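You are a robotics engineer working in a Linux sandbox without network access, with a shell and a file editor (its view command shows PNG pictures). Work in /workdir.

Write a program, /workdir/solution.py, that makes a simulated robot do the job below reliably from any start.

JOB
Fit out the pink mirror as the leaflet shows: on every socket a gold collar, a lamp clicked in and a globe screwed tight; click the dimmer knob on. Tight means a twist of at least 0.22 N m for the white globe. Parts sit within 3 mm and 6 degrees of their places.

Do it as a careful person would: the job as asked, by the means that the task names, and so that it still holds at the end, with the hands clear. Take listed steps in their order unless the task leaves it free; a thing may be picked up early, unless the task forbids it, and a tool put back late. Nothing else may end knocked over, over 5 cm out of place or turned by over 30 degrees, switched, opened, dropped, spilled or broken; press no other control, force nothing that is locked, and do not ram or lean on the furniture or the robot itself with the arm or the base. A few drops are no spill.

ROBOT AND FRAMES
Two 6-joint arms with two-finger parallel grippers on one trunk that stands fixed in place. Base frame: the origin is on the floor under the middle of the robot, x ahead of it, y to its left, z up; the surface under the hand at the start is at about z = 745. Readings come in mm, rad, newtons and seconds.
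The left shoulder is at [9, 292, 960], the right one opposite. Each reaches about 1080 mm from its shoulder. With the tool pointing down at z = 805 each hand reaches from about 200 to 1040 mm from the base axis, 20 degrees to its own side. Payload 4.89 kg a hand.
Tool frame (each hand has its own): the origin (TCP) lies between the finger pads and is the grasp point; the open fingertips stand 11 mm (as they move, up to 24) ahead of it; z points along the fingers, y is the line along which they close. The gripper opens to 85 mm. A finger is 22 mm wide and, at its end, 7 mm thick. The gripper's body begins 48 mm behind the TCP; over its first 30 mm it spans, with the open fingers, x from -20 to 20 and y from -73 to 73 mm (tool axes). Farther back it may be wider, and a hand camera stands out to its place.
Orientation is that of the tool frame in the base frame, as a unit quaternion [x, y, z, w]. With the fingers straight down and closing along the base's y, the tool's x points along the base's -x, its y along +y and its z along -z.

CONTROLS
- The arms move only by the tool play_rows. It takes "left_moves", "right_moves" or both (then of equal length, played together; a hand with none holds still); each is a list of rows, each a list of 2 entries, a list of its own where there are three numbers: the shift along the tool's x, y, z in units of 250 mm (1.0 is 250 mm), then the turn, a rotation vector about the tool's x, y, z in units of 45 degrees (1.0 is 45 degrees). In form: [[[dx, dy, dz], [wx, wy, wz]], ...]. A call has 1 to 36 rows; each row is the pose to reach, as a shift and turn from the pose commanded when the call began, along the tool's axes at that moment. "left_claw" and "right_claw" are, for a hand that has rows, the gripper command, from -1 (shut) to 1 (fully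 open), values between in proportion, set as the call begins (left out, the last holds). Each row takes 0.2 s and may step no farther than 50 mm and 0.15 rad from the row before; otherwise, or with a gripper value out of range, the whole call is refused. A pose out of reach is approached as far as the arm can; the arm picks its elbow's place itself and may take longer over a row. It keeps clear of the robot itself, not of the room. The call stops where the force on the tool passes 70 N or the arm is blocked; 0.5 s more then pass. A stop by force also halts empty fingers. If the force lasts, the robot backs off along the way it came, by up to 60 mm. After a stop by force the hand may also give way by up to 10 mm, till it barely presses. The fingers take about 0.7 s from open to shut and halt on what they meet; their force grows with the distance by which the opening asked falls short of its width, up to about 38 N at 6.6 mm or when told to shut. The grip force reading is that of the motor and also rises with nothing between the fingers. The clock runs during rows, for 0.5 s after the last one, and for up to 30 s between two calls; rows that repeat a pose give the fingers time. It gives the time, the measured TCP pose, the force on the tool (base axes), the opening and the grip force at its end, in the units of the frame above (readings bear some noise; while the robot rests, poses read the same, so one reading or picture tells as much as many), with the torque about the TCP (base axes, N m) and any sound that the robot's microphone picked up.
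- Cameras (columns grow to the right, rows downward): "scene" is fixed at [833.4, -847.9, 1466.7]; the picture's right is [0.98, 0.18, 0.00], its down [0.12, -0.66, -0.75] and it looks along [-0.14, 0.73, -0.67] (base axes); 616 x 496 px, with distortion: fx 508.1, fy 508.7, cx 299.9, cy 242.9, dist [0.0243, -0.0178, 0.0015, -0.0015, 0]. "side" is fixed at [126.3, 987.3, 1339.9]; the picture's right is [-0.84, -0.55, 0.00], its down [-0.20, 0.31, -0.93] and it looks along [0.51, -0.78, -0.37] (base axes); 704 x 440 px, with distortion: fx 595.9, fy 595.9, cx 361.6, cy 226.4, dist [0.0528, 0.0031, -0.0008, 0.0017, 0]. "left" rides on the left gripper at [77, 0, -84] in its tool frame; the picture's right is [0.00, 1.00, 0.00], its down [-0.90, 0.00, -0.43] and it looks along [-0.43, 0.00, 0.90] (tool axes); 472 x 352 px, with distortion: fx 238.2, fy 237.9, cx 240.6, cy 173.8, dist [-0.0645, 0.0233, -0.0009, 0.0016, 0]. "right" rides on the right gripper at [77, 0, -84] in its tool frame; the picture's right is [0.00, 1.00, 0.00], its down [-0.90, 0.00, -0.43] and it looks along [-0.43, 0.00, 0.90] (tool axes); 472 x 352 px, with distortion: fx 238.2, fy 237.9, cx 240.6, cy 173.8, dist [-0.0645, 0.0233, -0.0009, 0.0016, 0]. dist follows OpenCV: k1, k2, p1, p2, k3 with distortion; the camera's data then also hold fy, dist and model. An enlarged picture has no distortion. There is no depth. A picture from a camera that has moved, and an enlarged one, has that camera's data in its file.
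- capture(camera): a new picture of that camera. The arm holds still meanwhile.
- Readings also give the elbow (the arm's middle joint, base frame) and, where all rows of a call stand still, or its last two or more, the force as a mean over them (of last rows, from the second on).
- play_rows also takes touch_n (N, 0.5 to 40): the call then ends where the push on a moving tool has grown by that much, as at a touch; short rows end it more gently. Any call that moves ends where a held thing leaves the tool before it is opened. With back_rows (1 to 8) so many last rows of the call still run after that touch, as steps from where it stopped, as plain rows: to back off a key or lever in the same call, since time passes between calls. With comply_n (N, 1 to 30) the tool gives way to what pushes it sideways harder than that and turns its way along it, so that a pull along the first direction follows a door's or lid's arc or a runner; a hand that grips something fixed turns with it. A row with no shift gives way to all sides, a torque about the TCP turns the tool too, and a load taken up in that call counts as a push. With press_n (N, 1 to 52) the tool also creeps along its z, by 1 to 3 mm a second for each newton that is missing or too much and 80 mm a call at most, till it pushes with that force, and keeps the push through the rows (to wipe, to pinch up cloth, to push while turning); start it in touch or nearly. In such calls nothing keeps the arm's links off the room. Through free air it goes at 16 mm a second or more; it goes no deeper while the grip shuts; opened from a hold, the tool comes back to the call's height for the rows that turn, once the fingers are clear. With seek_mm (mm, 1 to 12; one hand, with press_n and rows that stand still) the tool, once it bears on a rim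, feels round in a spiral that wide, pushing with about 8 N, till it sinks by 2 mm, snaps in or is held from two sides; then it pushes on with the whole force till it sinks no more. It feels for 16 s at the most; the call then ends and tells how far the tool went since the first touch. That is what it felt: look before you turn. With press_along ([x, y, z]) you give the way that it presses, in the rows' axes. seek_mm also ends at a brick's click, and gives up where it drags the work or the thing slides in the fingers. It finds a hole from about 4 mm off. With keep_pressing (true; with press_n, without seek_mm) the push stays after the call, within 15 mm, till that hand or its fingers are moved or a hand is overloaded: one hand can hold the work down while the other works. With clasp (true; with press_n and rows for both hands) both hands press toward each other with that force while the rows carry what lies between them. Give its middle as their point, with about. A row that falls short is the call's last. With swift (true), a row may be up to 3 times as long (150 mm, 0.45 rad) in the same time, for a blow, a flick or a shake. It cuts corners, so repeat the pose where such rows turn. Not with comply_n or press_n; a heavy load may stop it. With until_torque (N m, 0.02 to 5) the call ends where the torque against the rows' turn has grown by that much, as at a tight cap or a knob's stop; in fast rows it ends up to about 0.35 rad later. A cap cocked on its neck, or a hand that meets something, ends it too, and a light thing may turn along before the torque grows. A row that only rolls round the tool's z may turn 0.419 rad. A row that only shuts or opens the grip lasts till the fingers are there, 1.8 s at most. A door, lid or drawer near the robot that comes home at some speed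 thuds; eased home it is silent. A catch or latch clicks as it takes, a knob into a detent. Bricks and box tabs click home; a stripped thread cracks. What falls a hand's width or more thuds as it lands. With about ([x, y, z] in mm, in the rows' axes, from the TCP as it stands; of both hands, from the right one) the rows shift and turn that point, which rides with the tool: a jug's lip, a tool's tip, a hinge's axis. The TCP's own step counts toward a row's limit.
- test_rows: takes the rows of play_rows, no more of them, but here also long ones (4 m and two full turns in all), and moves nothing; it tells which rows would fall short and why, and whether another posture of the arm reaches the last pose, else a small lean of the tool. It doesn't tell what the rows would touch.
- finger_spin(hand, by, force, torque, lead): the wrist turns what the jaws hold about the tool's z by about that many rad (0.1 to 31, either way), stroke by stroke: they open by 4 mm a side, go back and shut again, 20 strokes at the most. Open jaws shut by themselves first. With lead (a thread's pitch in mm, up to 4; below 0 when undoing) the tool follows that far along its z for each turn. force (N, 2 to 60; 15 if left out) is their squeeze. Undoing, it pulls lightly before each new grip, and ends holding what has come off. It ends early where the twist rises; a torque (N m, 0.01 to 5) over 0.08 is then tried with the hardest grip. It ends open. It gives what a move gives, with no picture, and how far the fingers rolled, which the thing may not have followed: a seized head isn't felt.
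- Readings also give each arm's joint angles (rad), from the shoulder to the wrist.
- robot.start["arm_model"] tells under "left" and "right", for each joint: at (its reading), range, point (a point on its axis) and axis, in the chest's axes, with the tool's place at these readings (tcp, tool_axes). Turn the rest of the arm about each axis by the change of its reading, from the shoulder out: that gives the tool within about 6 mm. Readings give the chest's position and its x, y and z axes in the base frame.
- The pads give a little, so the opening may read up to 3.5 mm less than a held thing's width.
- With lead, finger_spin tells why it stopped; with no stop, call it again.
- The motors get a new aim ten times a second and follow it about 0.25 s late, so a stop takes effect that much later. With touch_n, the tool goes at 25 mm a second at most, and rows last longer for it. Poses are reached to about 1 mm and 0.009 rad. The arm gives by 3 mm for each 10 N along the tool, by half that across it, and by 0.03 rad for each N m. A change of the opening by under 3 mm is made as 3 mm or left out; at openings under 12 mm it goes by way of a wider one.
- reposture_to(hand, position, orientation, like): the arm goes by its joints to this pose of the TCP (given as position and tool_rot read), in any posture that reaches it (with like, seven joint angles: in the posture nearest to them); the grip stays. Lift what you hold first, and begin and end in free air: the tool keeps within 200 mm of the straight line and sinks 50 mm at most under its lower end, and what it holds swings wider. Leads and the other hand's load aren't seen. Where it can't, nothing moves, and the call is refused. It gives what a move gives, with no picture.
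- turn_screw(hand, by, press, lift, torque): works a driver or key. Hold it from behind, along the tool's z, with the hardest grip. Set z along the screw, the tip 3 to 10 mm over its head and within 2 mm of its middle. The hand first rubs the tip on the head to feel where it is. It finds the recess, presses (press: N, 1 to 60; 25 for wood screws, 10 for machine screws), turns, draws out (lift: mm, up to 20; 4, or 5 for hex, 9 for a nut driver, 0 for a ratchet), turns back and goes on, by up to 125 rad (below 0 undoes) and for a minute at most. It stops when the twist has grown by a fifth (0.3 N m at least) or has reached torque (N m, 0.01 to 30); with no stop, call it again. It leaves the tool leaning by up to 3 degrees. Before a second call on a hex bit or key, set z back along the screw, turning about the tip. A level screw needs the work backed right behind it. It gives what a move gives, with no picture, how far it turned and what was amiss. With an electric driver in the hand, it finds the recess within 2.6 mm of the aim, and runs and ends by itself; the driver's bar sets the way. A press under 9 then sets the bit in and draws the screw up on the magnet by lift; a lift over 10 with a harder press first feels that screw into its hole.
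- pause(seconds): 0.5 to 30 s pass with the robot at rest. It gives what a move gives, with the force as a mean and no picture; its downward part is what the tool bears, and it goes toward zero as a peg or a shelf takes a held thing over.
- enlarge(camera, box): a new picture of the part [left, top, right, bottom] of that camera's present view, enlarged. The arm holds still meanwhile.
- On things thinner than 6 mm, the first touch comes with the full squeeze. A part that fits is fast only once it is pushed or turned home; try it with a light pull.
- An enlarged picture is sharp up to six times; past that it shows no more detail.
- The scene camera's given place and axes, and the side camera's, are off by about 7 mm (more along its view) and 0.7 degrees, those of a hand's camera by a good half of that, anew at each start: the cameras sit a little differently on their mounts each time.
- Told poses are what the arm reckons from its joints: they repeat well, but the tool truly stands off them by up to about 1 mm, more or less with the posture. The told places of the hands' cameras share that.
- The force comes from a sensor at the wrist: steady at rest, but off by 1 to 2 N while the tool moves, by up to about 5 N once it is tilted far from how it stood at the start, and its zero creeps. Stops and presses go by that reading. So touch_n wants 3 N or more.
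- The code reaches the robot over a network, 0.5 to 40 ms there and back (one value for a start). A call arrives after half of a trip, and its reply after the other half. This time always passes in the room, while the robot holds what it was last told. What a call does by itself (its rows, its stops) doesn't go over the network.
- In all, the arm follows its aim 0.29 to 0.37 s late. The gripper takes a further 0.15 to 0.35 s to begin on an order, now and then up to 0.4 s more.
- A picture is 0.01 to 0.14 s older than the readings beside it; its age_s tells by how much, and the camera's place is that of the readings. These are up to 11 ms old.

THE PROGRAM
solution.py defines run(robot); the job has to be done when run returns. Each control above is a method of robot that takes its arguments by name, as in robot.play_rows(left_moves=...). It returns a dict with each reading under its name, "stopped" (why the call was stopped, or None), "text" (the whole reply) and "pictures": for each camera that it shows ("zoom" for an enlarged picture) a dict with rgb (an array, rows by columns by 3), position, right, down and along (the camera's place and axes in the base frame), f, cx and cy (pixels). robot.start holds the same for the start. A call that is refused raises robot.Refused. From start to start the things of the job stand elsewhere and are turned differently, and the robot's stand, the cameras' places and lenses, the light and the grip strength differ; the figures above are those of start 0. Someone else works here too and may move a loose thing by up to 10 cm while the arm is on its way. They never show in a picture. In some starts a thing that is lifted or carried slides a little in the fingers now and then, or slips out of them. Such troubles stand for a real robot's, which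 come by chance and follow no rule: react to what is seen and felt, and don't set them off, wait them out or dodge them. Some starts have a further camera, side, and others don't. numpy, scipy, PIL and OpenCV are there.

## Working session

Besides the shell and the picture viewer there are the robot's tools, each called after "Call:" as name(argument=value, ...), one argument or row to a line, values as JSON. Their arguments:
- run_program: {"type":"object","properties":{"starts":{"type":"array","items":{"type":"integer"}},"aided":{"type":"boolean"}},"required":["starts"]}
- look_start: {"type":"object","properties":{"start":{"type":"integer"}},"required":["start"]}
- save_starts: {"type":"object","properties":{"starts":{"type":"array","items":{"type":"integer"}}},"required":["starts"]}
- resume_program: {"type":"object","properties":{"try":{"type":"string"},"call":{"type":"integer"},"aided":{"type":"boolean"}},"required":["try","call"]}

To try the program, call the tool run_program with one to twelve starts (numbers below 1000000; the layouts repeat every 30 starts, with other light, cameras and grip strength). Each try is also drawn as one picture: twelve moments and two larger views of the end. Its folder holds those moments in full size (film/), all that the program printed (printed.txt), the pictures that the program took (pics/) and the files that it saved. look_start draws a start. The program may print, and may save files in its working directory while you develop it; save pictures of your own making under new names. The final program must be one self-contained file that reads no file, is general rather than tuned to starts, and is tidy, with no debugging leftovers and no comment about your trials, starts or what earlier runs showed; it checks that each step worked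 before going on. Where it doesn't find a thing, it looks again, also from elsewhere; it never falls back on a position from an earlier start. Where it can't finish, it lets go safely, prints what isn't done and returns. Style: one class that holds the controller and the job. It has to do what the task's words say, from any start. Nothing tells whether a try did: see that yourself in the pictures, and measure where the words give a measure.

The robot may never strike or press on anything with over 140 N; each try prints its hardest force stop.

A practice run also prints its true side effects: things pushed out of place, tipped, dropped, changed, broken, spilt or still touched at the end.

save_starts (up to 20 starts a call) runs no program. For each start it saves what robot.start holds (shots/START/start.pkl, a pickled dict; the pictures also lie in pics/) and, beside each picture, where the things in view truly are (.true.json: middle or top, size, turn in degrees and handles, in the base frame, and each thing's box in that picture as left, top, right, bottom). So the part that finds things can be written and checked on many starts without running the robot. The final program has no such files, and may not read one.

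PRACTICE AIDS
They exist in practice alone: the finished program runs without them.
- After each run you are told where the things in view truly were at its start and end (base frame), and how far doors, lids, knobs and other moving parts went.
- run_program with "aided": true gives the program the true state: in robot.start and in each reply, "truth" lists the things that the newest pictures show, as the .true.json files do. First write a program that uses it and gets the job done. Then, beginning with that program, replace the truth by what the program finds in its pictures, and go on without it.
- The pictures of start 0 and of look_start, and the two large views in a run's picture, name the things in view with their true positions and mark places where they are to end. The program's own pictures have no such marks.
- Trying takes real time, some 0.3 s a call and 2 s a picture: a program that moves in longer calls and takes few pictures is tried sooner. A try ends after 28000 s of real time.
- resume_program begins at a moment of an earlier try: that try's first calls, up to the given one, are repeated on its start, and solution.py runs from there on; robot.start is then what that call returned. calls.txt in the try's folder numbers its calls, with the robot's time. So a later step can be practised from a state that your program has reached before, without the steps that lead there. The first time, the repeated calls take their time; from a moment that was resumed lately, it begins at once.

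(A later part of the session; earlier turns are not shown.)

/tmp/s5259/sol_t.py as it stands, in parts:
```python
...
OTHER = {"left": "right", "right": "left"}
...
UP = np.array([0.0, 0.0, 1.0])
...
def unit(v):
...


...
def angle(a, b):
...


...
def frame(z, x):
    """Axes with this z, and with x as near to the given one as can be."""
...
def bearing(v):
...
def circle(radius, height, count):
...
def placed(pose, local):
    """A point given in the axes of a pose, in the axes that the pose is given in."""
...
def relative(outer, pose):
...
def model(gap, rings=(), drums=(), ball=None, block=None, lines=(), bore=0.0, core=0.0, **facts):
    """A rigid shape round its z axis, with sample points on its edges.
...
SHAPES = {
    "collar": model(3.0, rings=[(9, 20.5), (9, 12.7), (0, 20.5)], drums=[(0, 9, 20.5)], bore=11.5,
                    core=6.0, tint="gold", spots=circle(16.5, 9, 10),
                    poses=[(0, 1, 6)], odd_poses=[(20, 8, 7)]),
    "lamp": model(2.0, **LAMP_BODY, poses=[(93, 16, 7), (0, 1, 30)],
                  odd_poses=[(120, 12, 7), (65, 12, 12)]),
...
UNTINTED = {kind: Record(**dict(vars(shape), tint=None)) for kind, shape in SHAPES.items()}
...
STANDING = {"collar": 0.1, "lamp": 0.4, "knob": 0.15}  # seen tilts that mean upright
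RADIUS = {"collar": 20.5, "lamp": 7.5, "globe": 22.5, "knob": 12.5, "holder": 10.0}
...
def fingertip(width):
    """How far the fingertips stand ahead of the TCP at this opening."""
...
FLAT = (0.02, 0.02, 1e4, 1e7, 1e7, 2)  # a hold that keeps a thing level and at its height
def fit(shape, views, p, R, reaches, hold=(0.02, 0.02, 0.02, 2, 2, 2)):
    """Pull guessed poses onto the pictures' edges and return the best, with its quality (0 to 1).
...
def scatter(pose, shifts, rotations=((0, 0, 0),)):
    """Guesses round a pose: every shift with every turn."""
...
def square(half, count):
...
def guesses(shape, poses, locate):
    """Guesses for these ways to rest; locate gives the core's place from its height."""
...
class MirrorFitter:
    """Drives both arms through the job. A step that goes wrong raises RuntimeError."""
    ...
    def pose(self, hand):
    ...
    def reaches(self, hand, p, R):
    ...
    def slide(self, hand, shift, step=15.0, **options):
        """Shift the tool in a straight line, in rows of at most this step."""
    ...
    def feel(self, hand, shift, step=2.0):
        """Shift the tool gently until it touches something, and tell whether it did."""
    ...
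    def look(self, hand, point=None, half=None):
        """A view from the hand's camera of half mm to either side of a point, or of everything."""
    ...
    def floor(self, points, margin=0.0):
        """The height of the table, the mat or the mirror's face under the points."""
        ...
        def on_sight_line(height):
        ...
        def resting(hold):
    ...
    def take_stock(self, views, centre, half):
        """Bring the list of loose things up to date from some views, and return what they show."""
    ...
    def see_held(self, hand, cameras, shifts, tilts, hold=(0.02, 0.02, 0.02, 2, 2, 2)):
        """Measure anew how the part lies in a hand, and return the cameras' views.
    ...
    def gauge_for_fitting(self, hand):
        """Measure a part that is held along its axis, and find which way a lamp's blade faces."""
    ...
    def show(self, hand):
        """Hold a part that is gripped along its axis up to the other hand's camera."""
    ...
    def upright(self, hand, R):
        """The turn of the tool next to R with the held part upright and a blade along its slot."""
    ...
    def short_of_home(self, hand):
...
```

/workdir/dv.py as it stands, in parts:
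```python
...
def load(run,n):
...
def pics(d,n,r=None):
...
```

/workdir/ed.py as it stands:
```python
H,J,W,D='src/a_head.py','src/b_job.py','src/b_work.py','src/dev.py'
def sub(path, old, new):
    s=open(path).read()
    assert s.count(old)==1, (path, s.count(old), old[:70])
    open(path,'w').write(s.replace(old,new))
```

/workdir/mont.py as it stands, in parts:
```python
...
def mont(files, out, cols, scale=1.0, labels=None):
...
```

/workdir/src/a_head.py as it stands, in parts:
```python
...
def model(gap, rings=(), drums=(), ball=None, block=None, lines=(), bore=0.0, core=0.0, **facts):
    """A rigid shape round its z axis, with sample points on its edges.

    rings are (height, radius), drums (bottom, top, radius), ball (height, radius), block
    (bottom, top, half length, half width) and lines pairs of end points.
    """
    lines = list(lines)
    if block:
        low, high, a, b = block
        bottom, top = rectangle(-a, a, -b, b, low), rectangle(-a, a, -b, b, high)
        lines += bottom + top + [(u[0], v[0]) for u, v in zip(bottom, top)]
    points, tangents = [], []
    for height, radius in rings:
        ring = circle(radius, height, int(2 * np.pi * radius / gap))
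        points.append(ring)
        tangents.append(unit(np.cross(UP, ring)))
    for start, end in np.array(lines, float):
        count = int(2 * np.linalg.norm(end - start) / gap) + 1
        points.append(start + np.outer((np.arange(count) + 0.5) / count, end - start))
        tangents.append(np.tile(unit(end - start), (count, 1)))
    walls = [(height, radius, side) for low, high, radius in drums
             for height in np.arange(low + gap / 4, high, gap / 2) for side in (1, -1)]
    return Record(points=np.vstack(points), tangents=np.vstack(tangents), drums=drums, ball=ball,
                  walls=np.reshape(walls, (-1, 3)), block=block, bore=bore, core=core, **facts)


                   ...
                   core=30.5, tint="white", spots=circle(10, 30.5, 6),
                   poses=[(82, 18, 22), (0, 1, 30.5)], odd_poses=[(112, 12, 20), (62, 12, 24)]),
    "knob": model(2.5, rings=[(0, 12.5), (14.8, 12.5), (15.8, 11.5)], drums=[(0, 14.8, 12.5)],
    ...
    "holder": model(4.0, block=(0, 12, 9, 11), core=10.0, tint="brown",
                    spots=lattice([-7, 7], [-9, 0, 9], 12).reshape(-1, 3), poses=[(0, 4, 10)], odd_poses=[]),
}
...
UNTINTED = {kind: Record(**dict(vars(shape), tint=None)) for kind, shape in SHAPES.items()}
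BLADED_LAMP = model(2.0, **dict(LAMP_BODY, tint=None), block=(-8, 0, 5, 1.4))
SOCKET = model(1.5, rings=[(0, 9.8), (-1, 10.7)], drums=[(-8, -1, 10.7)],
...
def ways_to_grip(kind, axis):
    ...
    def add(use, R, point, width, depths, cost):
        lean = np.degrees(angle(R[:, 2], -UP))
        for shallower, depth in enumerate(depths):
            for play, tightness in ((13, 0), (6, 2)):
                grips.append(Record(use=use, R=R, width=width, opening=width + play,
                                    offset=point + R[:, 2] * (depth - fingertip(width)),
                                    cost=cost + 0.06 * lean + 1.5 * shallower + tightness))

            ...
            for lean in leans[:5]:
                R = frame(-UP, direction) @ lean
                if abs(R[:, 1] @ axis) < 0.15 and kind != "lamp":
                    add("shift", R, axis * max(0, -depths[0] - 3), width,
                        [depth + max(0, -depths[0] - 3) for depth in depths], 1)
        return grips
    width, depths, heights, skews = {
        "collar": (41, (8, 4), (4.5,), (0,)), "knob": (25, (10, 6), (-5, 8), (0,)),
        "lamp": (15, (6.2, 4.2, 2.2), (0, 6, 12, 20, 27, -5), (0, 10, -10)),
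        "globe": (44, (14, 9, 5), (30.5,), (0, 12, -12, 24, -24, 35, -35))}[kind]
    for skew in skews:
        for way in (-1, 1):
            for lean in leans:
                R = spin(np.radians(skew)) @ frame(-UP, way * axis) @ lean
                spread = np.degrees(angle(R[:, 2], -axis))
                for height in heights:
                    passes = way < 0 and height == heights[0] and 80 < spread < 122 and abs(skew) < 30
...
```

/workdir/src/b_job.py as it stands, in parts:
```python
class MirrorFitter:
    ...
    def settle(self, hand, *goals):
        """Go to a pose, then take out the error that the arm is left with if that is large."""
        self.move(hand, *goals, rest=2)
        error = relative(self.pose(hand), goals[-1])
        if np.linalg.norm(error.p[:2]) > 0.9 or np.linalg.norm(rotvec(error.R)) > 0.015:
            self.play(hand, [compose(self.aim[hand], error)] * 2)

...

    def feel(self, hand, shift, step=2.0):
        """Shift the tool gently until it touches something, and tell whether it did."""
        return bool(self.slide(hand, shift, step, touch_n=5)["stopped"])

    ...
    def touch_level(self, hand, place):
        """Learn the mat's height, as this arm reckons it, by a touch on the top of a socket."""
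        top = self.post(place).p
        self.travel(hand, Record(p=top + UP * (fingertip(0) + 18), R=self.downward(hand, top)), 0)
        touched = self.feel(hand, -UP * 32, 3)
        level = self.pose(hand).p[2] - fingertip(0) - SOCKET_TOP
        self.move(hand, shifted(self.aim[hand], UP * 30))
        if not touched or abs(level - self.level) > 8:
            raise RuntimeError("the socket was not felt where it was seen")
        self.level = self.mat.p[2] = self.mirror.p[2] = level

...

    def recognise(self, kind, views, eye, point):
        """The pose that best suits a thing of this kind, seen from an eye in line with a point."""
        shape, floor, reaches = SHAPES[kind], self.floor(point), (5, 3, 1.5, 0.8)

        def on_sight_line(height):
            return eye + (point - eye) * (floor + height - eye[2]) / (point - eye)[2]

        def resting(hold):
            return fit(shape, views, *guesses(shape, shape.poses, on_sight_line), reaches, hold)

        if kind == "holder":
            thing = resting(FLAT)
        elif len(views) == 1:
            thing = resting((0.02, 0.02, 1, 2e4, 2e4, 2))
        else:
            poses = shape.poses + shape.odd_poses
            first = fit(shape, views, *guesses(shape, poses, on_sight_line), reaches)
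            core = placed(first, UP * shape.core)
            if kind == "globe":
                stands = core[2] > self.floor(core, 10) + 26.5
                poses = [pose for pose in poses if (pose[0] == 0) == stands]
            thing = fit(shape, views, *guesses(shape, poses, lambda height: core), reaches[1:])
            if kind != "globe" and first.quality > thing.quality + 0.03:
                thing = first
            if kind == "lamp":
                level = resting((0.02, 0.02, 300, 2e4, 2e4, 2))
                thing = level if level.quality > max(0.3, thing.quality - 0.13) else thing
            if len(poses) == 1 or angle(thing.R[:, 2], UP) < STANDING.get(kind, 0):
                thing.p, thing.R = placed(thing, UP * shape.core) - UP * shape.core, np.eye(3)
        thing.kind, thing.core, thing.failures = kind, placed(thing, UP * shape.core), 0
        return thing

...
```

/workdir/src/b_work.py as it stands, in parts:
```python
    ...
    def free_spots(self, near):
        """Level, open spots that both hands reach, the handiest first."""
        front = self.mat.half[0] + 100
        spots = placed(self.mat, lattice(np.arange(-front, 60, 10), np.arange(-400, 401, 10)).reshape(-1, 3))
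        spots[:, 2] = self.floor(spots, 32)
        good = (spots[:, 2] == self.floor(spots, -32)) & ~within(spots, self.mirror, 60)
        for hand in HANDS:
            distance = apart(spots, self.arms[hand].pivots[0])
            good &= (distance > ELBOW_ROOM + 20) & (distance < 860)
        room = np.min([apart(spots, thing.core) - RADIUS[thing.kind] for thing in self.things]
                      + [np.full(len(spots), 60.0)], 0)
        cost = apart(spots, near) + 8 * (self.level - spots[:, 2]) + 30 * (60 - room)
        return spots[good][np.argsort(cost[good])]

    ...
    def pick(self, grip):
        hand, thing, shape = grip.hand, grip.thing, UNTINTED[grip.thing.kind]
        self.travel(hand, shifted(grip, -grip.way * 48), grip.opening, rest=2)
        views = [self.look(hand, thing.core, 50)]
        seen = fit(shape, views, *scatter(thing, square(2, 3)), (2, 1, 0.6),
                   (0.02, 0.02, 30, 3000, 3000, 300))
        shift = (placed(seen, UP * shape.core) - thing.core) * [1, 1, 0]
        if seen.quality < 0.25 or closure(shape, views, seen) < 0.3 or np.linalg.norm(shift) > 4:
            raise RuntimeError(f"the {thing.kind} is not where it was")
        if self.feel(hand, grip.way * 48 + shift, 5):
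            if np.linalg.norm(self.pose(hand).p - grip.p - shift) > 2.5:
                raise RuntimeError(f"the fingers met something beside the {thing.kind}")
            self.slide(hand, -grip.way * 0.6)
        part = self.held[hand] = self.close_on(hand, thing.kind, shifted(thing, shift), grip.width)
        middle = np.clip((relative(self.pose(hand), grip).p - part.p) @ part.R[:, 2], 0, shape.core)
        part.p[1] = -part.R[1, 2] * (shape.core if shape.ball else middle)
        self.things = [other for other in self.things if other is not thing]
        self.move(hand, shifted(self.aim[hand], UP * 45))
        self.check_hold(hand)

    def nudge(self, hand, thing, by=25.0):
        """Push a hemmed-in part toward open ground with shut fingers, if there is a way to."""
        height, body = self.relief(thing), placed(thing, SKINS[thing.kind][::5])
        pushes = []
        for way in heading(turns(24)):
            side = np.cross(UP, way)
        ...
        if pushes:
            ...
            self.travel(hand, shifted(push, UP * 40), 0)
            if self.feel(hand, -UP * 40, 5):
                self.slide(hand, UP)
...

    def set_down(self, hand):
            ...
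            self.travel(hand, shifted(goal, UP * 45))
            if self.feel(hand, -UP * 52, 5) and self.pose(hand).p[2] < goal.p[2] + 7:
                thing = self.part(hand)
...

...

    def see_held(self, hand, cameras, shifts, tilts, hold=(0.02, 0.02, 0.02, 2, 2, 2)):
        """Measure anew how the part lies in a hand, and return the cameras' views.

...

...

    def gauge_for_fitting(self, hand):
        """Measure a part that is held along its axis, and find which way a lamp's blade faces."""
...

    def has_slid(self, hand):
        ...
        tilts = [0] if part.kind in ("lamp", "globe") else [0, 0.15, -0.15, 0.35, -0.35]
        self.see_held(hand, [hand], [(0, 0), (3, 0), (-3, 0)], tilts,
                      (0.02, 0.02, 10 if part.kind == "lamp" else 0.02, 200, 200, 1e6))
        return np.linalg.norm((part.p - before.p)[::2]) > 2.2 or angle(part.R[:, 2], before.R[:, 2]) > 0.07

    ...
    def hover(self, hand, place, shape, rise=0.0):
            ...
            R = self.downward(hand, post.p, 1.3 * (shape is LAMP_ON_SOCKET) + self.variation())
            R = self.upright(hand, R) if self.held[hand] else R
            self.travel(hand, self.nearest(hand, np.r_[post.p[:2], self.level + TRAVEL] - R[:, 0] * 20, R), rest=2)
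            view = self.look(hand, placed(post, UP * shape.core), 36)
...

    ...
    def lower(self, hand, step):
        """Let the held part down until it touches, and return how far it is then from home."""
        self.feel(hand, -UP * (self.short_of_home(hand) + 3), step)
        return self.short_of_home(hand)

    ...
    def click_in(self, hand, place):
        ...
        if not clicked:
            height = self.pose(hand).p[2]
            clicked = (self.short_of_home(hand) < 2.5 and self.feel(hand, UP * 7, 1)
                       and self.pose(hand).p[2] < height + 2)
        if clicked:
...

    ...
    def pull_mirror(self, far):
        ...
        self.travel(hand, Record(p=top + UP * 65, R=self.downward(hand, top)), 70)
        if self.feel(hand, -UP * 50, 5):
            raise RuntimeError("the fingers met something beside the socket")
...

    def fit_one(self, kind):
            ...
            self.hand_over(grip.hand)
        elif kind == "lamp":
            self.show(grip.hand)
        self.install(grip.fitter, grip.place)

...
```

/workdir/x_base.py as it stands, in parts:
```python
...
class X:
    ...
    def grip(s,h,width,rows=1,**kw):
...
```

View /workdir/v/a.png

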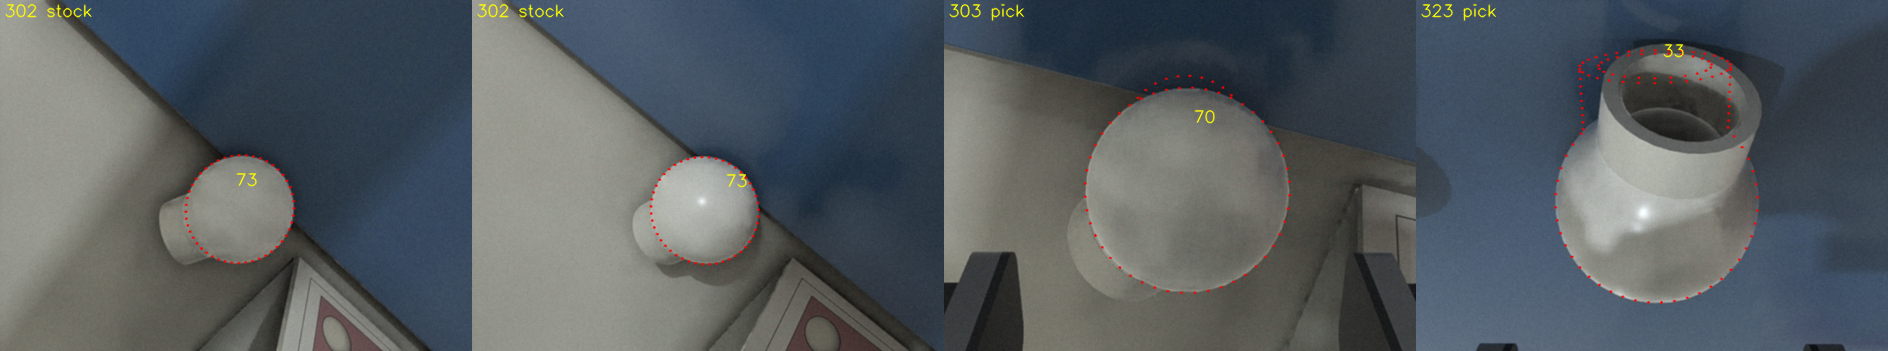

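```bash
cd /workdir; python3 - <<'E'
from ed import *
# --- shapes
sub(H,'''    points, tangents = [], []
    for height, radius in rings:''','''    points, tangents = [np.zeros((0, 3))], [np.zeros((0, 3))]
    for height, radius in rings:''')
sub(H,'''poses=[(82, 18, 22), (0, 1, 30.5)], odd_poses=[(112, 12, 20), (62, 12, 24)]),''','''poses=[(82, 18, 22), (0, 1, 30.5)]),''')
sub(H,'''poses=[(0, 4, 10)], odd_poses=[]),''','''poses=[(0, 4, 10)]),''')
sub(H,'''BLADED_LAMP = ''','''BALL = model(3.0, ball=(0, 22.5), tint=None)
BLADED_LAMP = ''')
sub(H,'cost=cost + 0.06 * lean + 1.5 * shallower + tightness))','cost=cost + 0.06 * lean + 2 * shallower ** 2 + tightness))')
sub(H,'(6.2, 4.2, 2.2)','(6.2, 4.7, 3.4)')
# --- recognise
sub(J,'''        if kind == "holder":
            thing = resting(FLAT)
        elif len(views) == 1:
            thing = resting((0.02, 0.02, 1, 2e4, 2e4, 2))
        else:
            poses = shape.poses + shape.odd_poses
            first = fit(shape, views, *guesses(shape, poses, on_sight_line), reaches)
            core = placed(first, UP * shape.core)
            if kind == "globe":
                stands = core[2] > self.floor(core, 10) + 26.5
                poses = [pose for pose in poses if (pose[0] == 0) == stands]
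            thing = fit(shape, views, *guesses(shape, poses, lambda height: core), reaches[1:])
            if kind != "globe" and first.quality > thing.quality + 0.03:
                thing = first
            if kind == "lamp":
                level = resting((0.02, 0.02, 300, 2e4, 2e4, 2))
                thing = level if level.quality > max(0.3, thing.quality - 0.13) else thing
            if len(poses) == 1 or angle(thing.R[:, 2], UP) < STANDING.get(kind, 0):
''','''        if kind == "holder":
            thing = resting(FLAT)
        elif len(views) == 1:
            thing = resting((0.02, 0.02, 1, 2e4, 2e4, 2))
        elif kind == "globe":
            core = fit(BALL, views, [on_sight_line(height) for height in (13, 22, 31)], [np.eye(3)] * 3, reaches).p
            thing = fit(shape, views, *guesses(shape, self.globe_poses(core), lambda height: core),
                        reaches[1:], (1, 1, 1, 2e4, 2e4, 2))
        else:
            poses = shape.poses + shape.odd_poses
            first = fit(shape, views, *guesses(shape, poses, on_sight_line), reaches)
            core = placed(first, UP * shape.core)
            thing = fit(shape, views, *guesses(shape, poses, lambda height: core), reaches[1:])
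            if first.quality > thing.quality + 0.03:
                thing = first
            if kind == "lamp":
                level = resting((0.02, 0.02, 300, 2e4, 2e4, 2))
                thing = level if level.quality > max(0.3, thing.quality - 0.13) else thing
            if angle(thing.R[:, 2], UP) < STANDING[kind]:
''')
sub(J,'''    def recognise(self, kind, views, eye, point):''','''    def globe_poses(self, core):
        """The ways in which a globe with its ball here can have the rim of its neck on the ground."""
        if core[2] > self.floor(core, 12) + 28.5:
            return [(0, 1, 0)]
        rim = np.array([SHAPES["globe"].core, 15.3])
        heights = core[2] - np.unique(self.floor(core + circle(30, 0, 12)))
        tilts = bearing(rim) + np.arccos(np.clip(heights / np.linalg.norm(rim), -1, 1))
        return [(np.degrees(tilt), 24, 0) for tilt in tilts]

    def recognise(self, kind, views, eye, point):''')
# --- feel: absolute
sub(J,'''    def feel(self, hand, shift, step=2.0):
        """Shift the tool gently until it touches something, and tell whether it did."""
        return bool(self.slide(hand, shift, step, touch_n=5)["stopped"])''','''    def feel(self, hand, goal, step=5.0):
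        """Take the TCP gently toward a point, and tell whether it touched something on the way."""
        return bool(self.slide(hand, goal - self.pose(hand).p, step, touch_n=5)["stopped"])''')
sub(J,'''touched = self.feel(hand, -UP * 32, 3)''','''touched = self.feel(hand, top + UP * (fingertip(0) - 14), 3)''')
sub(J,'np.linalg.norm(error.p[:2]) > 0.9 or','np.linalg.norm(error.p) > 1 or')
sub(W,'if self.feel(hand, grip.way * 48 + shift, 5):','if self.feel(hand, grip.p + shift):')
sub(W,'if self.feel(hand, -UP * 40, 5):','if self.feel(hand, push.p):')
sub(W,'if self.feel(hand, -UP * 52, 5) and','if self.feel(hand, goal.p - UP * 7) and')
sub(W,'self.feel(hand, -UP * (self.short_of_home(hand) + 3), step)','self.feel(hand, self.pose(hand).p - UP * (self.short_of_home(hand) + 3), step)')
sub(W,'''            height = self.pose(hand).p[2]
            clicked = (self.short_of_home(hand) < 2.5 and self.feel(hand, UP * 7, 1)
                       and self.pose(hand).p[2] < height + 2)''','''            start = self.pose(hand).p
            clicked = (self.short_of_home(hand) < 2.5 and self.feel(hand, start + UP * 7, 1)
                       and self.pose(hand).p[2] < start[2] + 2)''')
sub(W,'if self.feel(hand, -UP * 50, 5):','if self.feel(hand, top + UP * 15):')
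sub(W,'''        spots[:, 2] = self.floor(spots, 32)
        good = (spots[:, 2] == self.floor(spots, -32))''','''        spots[:, 2] = self.floor(spots, 48)
        good = (spots[:, 2] == self.floor(spots, -32))''')
# --- in-hand measurement
s=open(W).read()
a=s.index('    def see_held('); b=s.index('    def gauge_for_fitting(')
s=s[:a]+'''    def look_at_held(self, camera, hand):
        part, kind = self.part(hand), self.held[hand].kind
        return self.look(camera, placed(part, UP * (SHAPES[kind].core - 5)), 1.2 * RADIUS[kind] + 24)

    def fit_held(self, hand, views, shifts, tilts, hold=(0.02, 0.02, 0.02, 2, 2, 2)):
        """The pose of the part in a hand, sought from these shifts and tilts in the tool's axes."""
        part, axes, shape = self.part(hand), self.pose(hand).R, UNTINTED[self.held[hand].kind]
        p, R = scatter(Record(p=placed(part, UP * shape.core), R=part.R),
                       np.reshape(shifts, (-1, 3)) @ axes.T, np.reshape(tilts, (-1, 3)) @ axes.T)
        return fit(shape, views, p - R[:, :, 2] * shape.core, R, (3.5, 2, 1, 0.5), hold)

    def update_held(self, hand, seen):
        if seen.quality < 0.25:
            raise RuntimeError(f"the {self.held[hand].kind} is not seen in the {hand} hand")
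        vars(self.held[hand]).update(vars(relative(self.pose(hand), seen)))

    def gauge(self, hand):
        """Measure the part in a hand with both cameras, and return the other camera's view.

        The two arms reckon a little differently, so that view is shifted until both agree.
        """
        own, other = (self.look_at_held(camera, hand) for camera in (hand, OTHER[hand]))
        across = unit(np.cross(own.eye - self.part(hand).p, other.eye - self.part(hand).p))
        shifts, tilts = square(4, 3)[..., [0, 2, 1]], np.outer([0, 0.25, -0.25], [0, 1, 0])
        others = [Record(**dict(vars(other), eye=other.eye + across * slip)) for slip in range(-3, 4)]
        seen, other = max(((self.fit_held(hand, [own, view], shifts, tilts), view) for view in others),
                          key=lambda each: each[0].quality)
        self.update_held(hand, seen)
        if self.held[hand].kind == "globe":
            tipped = self.fit_held(hand, [own, other], 0 * UP, square(1.1, 13), (30, 30, 30, 2, 2, 2))
            if tipped.quality > seen.quality + 0.06:
                self.update_held(hand, tipped)
        return other

'''+s[b:]
open(W,'w').write(s)
sub(W,'''        self.see_held(hand, [hand], [(0, 0), (3, 0), (-3, 0)], tilts,
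                      (0.02, 0.02, 10 if part.kind == "lamp" else 0.02, 200, 200, 1e6))
''','''        hold = (0.02, 0.02, 10 if part.kind == "lamp" else 0.02, 200, 200, 1e6)
        self.update_held(hand, self.fit_held(hand, [self.look_at_held(hand, hand)],
                                             np.outer([0, 3, -3], [1, 0, 0]), np.outer(tilts, [0, 1, 0]), hold))
''')
sub(W,'''            R = self.upright(hand, R) if self.held[hand] else R
''','''            R = frame(-UP, self.upright(hand, R)[:, 0]) if self.held[hand] else R
''')
sub(W,'''        elif kind == "lamp":
            self.show(grip.hand)''','''        elif kind in ("lamp", "globe"):
            self.show(grip.hand)''')
E
cat > /tmp/t2.py <<'E'
import sys; sys.path.insert(0,'/workdir')
from dv import *
import re,glob
ims=[]
j=MirrorFitter(Record(start=pickle.load(open('shots/0/start.pkl','rb'))))
for run in sys.argv[1:]:
  for n in [int(m) for m in re.findall(r'STOCK(\d+)[^\n]* g\[',open(f'runs/{run}/log.txt').read())]:
    d=load(run,n)
    if len(d['V'])<2: continue
    for k in('level','mat','mirror','fitted'): setattr(j,k,d[k])
    j.things=[]; old=d['things']; d['things']=j.take_stock(d['V'],d['centre'],d['half'])
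    f=lambda T:[(t.core.round().tolist(),round(np.degrees(angle(t.R[:,2],UP))),round(t.quality,2)) for t in T if t.kind=='globe']
    print(run,n,f(old),'->',f(d['things'])); ims+=pics(d,n)[:1]
mont(ims,'v/a.png',4,1)
E
python3 /tmp/t2.py 020_start46 014_start2 013_start0; grep -l 'STOCK.* g\[' runs/*/log.txt
```

```text
020_start46 292 [([727.0, -190.0, 785.0], 0, np.float64(0.9)), ([811.0, -191.0, 785.0], 0, np.float64(0.88))] -> [([727.0, -190.0, 785.0], 0, np.float64(0.89)), ([811.0, -191.0, 785.0], 0, np.float64(0.88))]
020_start46 297 [([726.0, -191.0, 786.0], 0, np.float64(0.84))] -> [([726.0, -191.0, 786.0], 0, np.float64(0.84))]
020_start46 302 [([898.0, -247.0, 772.0], 0, np.float64(0.73))] -> [([898.0, -247.0, 772.0], 64, np.float64(0.7))]
020_start46 322 [([716.0, -349.0, 774.0], 60, np.float64(0.86)), ([706.0, -262.0, 774.0], 57, np.float64(0.59))] -> [([716.0, -349.0, 774.0], 58, np.float64(0.86)), ([706.0, -262.0, 774.0], 80, np.float64(0.44))]
020_start46 329 [([441.0, 6.0, 766.0], 78, np.float64(0.78))] -> [([441.0, 6.0, 766.0], 79, np.float64(0.58))]
020_start46 336 [([813.0, -418.0, 767.0], 80, np.float64(0.53))] -> [([814.0, -418.0, 766.0], 78, np.float64(0.68))]
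020_start46 343 [([717.0, -350.0, 776.0], 79, np.float64(0.52))] -> [([717.0, -350.0, 776.0], 77, np.float64(0.66))]
014_start2 36 [([775.0, -291.0, 784.0], 0, np.float64(0.88))] -> [([775.0, -291.0, 784.0], 0, np.float64(0.88))]
014_start2 41 [([932.0, -394.0, 776.0], 75, np.float64(0.62))] -> [([932.0, -394.0, 775.0], 51, np.float64(0.63))]
013_start0 50 [([776.0, -240.0, 784.0], 0, np.float64(0.61))] -> [([776.0, -240.0, 784.0], 0, np.float64(0.61))]
013_start0 54 [([876.0, -469.0, 766.0], 81, np.float64(0.67))] -> [([876.0, -469.0, 767.0], 78, np.float64(0.62))]
013_start0 61 [([573.0, -160.0, 775.0], 0, np.float64(0.68))] -> [([573.0, -160.0, 775.0], 0, np.float64(0.66))]
013_start0 65 [([572.0, -161.0, 775.0], 0, np.float64(0.77))] -> [([572.0, -161.0, 775.0], 0, np.float64(0.77))]
013_start0 69 [([572.0, -160.0, 775.0], 0, np.float64(0.62))] -> [([572.0, -160.0, 775.0], 0, np.float64(0.63))]
013_start0 73 [([572.0, -162.0, 775.0], 0, np.float64(0.74))] -> [([572.0, -162.0, 775.0], 0, np.float64(0.73))]
013_start0 77 [([572.0, -161.0, 775.0], 115, np.float64(0.45))] -> [([571.0, -161.0, 775.0], 0, np.float64(0.68))]
013_start0 80 [([859.0, -340.0, 775.0], 80, np.float64(0.65))] -> [([859.0, -340.0, 775.0], 78, np.float64(0.61))]
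013_start0 82 [([572.0, -249.0, 767.0], 79, np.float64(0.69))] -> [([572.0, -249.0, 767.0], 77, np.float64(0.63))]
runs/013_start0/log.txt
runs/014_start2/log.txt
runs/015_start33/log.txt
runs/016_start36/log.txt
runs/017_start43/log.txt
runs/018_start73/log.txt
runs/020_start46/log.txt
```

View /workdir/v/a.png

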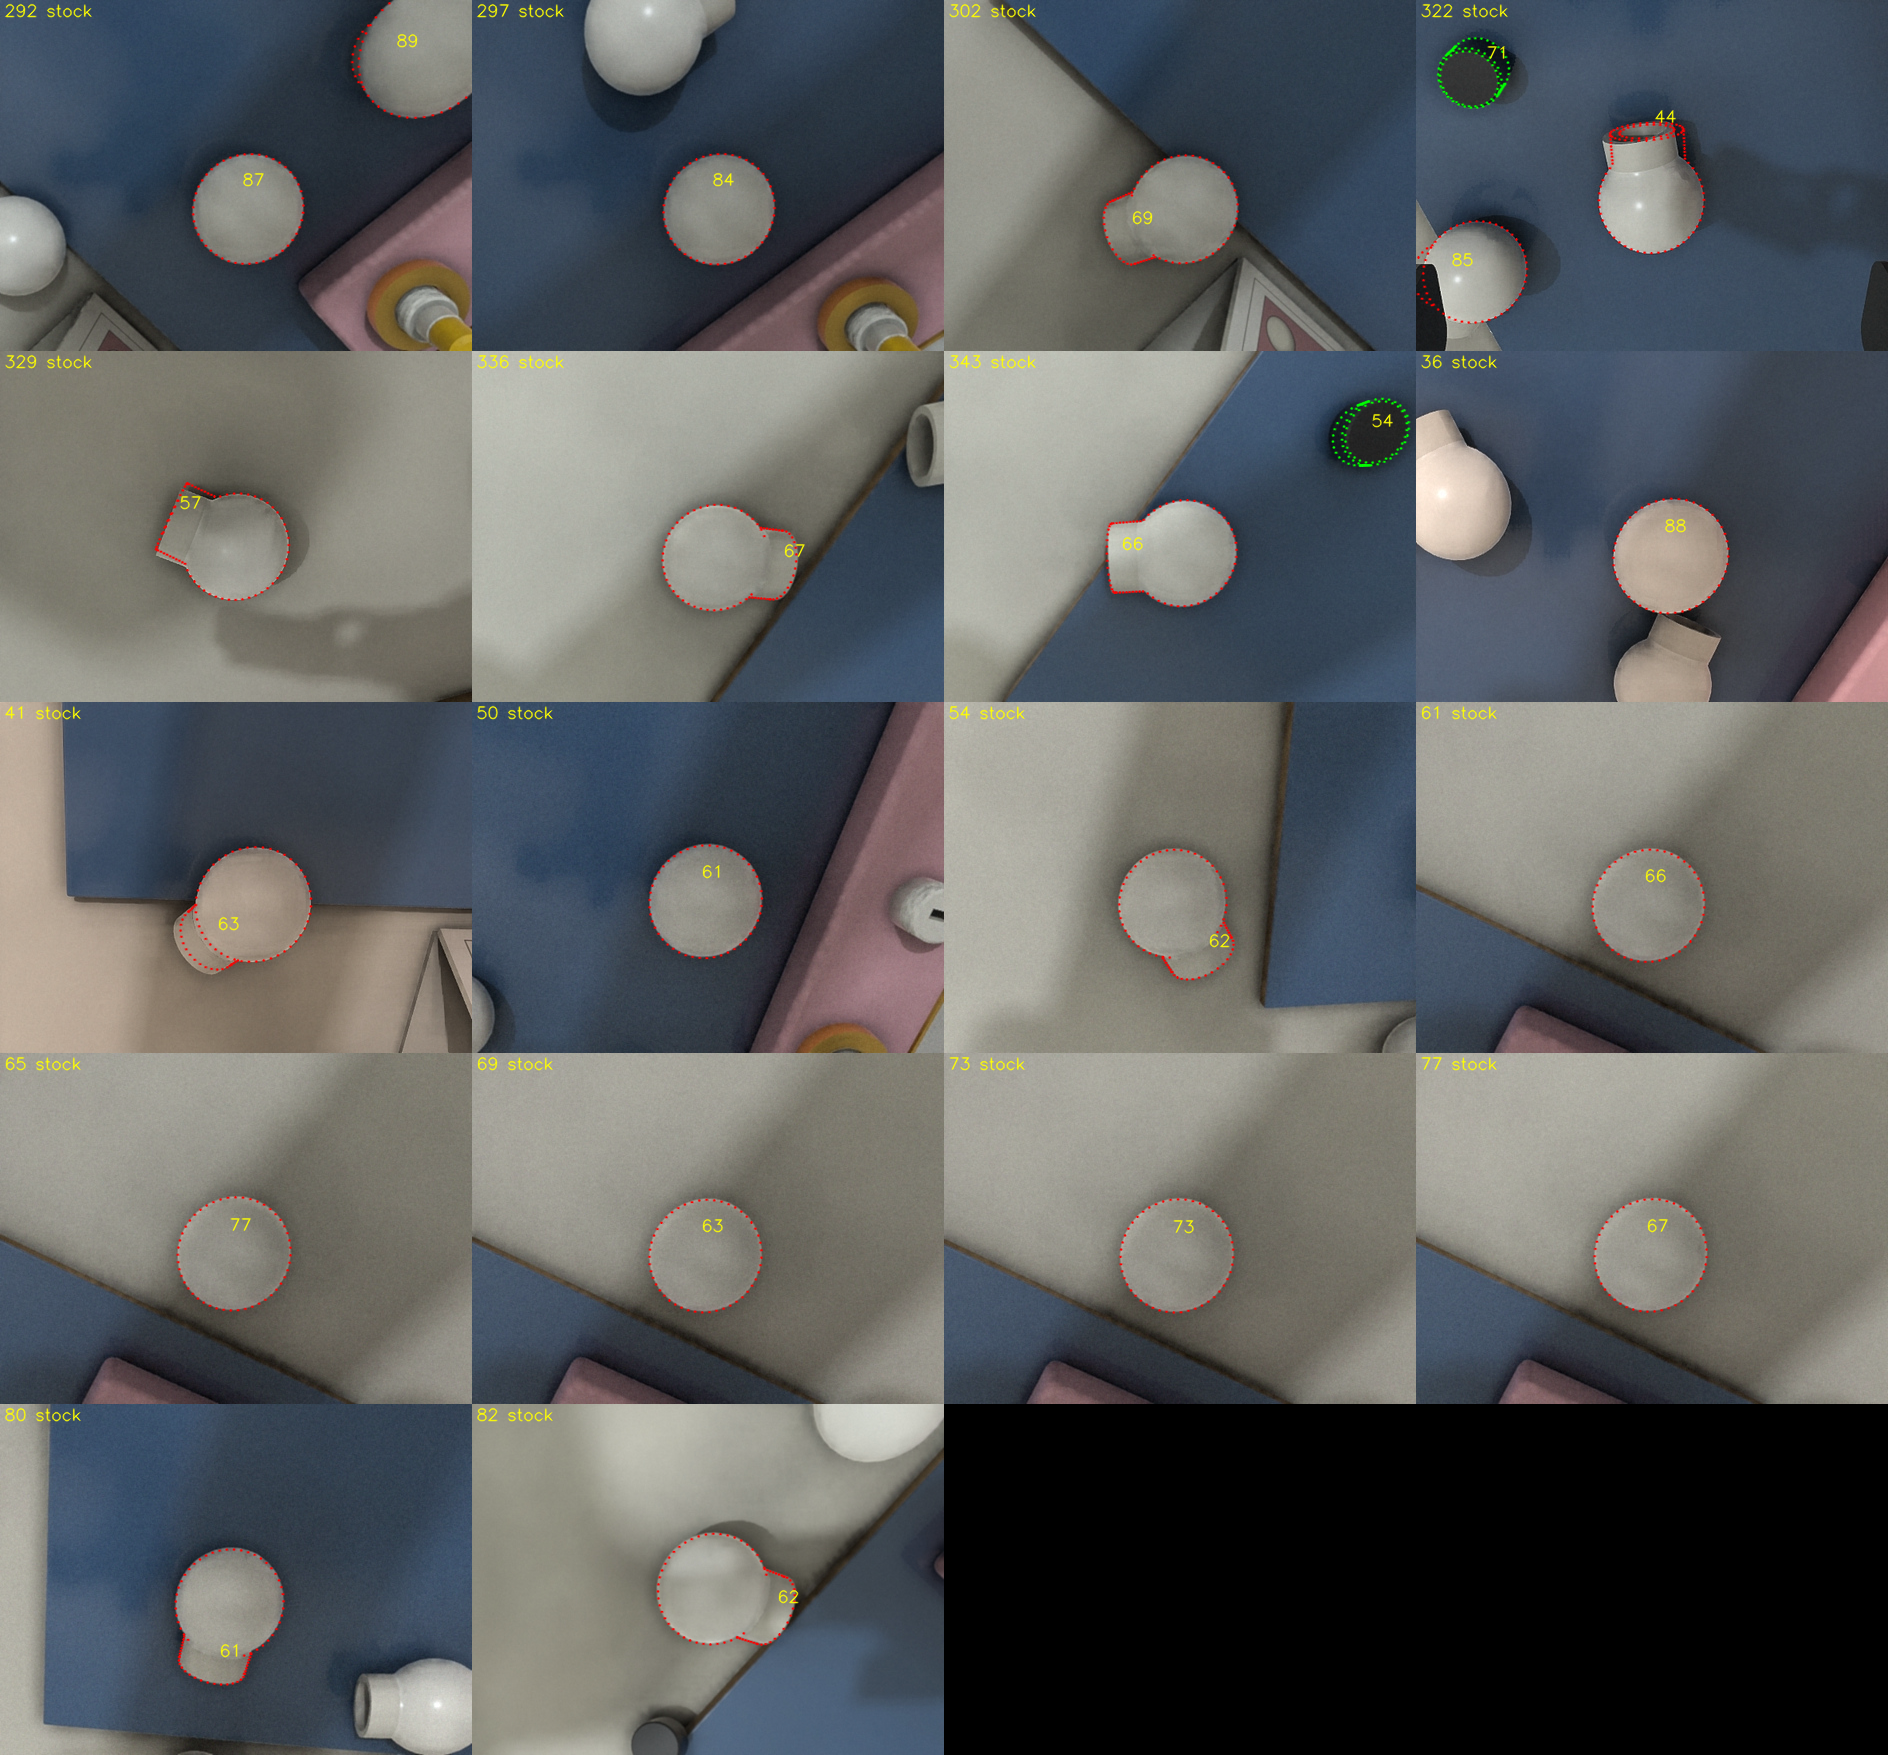

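```bash
cd /workdir; python3 - <<'E'
from ed import *
sub(J,'''        heights = core[2] - np.unique(self.floor(core + circle(30, 0, 12)))
''','''        floors = self.floor(core + circle(30, 0, 12))
        heights = core[2] - np.unique(np.linspace(floors.min(), floors.max(), 3))
''')
sub(J,'(np.degrees(tilt), 24, 0)','(np.degrees(tilt), 60, 0)')
sub(J,'reaches[1:], (1, 1, 1, 2e4, 2e4, 2))','reaches[1:], (0.02, 0.02, 0.02, 3e3, 3e3, 2))')
E
python3 /tmp/t2.py 020_start46 014_start2 | sed 's/np.float64//g'
cat > /tmp/t3.py <<'E'
import sys; sys.path.insert(0,'/workdir')
from dv import *
import re
ims=[]
j=MirrorFitter(Record(start=pickle.load(open('shots/0/start.pkl','rb'))))
for run in sys.argv[1:]:
  for n,kind in [(int(m),k) for m,k in re.findall(r'FIT(\d+) see_held (globe)',open(f'runs/{run}/log.txt').read())]:
    d=load(run,n)
    if len(d['V'])<2: continue
    own=d['V'][0]; cam=j.arms['left'].camera
    R=own.axes@cam.R.T; P=Record(p=own.eye-R@cam.p,R=R)
    j.pose=lambda h:P; part=relative(P,Record(p=d['p'][0],R=d['R'][0])); j.held['left']=Record(p=part.p,R=part.R,kind=kind)
    j.look_at_held=lambda c,h:d['V'][c!=h]
    qs=[]; j.update_held=lambda h,s:(qs.append(round(s.quality,2)),MirrorFitter.update_held(j,h,s))
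    t0=time.time(); o=j.gauge('left'); r=j.part('left'); r.quality=qs[-1]
    print(n,qs,'axis',j.held['left'].R[:,2]*57.3,'was',relative(P,d['r']).R[:,2]*57.3,'%.1fs'%(time.time()-t0))
    d['V']=[own,o]; ims+=pics(d,n,r)
mont(ims,'v/b.png',6,.67)
E
python3 /tmp/t3.py 020_start46 014_start2 | sed 's/np.float64//g'
```

```text
020_start46 292 [([727.0, -190.0, 785.0], 0, (0.9)), ([811.0, -191.0, 785.0], 0, (0.88))] -> [([727.0, -190.0, 785.0], 0, (0.89)), ([811.0, -191.0, 785.0], 0, (0.88))]
020_start46 297 [([726.0, -191.0, 786.0], 0, (0.84))] -> [([726.0, -191.0, 786.0], 0, (0.84))]
020_start46 302 [([898.0, -247.0, 772.0], 0, (0.73))] -> [([898.0, -247.0, 773.0], 64, (0.72))]
020_start46 322 [([716.0, -349.0, 774.0], 60, (0.86)), ([706.0, -262.0, 774.0], 57, (0.59))] -> [([716.0, -349.0, 774.0], 81, (0.77)), ([705.0, -262.0, 774.0], 81, (0.58))]
020_start46 329 [([441.0, 6.0, 766.0], 78, (0.78))] -> [([441.0, 6.0, 766.0], 79, (0.8))]
020_start46 336 [([813.0, -418.0, 767.0], 80, (0.53))] -> [([813.0, -418.0, 767.0], 78, (0.71))]
020_start46 343 [([717.0, -350.0, 776.0], 79, (0.52))] -> [([717.0, -350.0, 776.0], 77, (0.7))]
014_start2 36 [([775.0, -291.0, 784.0], 0, (0.88))] -> [([775.0, -291.0, 784.0], 0, (0.89))]
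014_start2 41 [([932.0, -394.0, 776.0], 75, (0.62))] -> [([932.0, -394.0, 775.0], 65, (0.73))]
306 [(0.37)] axis [ 18.9  -8.1 -53.5] was [ 15.9  -5.5 -54.8] 0.5s
309 [(0.31)] axis [ 35.4  -3.2 -44.9] was [ 33.8  -5.4 -45.9] 0.5s
324 [(0.37)] axis [-52.5  -1.3  22.9] was [-52.4  -1.6  23.1] 0.5s
325 [(0.48)] axis [ -7.2   3.6 -56.7] was [ -5.9   5.  -56.8] 0.5s
331 [(0.43)] axis [-57.1  -0.6   5.1] was [-57.1  -0.6   5.2] 0.5s
332 [(0.45)] axis [ -1.2  -1.2 -57.3] was [  0.2  -0.  -57.3] 0.5s
338 [(0.48)] axis [-57.   -4.1   4.7] was [-57.   -4.1   4.7] 0.4s
339 [(0.51)] axis [ -0.9  -0.8 -57.3] was [  0.2  -1.  -57.3] 0.5s
345 [(0.42)] axis [-57.2   4.1   0.2] was [-56.9   6.4   0.7] 0.5s
346 [(0.51)] axis [ -2.    3.6 -57.2] was [ -0.5   3.7 -57.2] 0.5s
43 [(0.45)] axis [-55.6  -1.2 -13.9] was [-55.5  -1.2 -14. ] 0.5s
44 [(0.46)] axis [  0.8  -5.6 -57. ] was [  1.6  -0.2 -57.3] 0.5s
```

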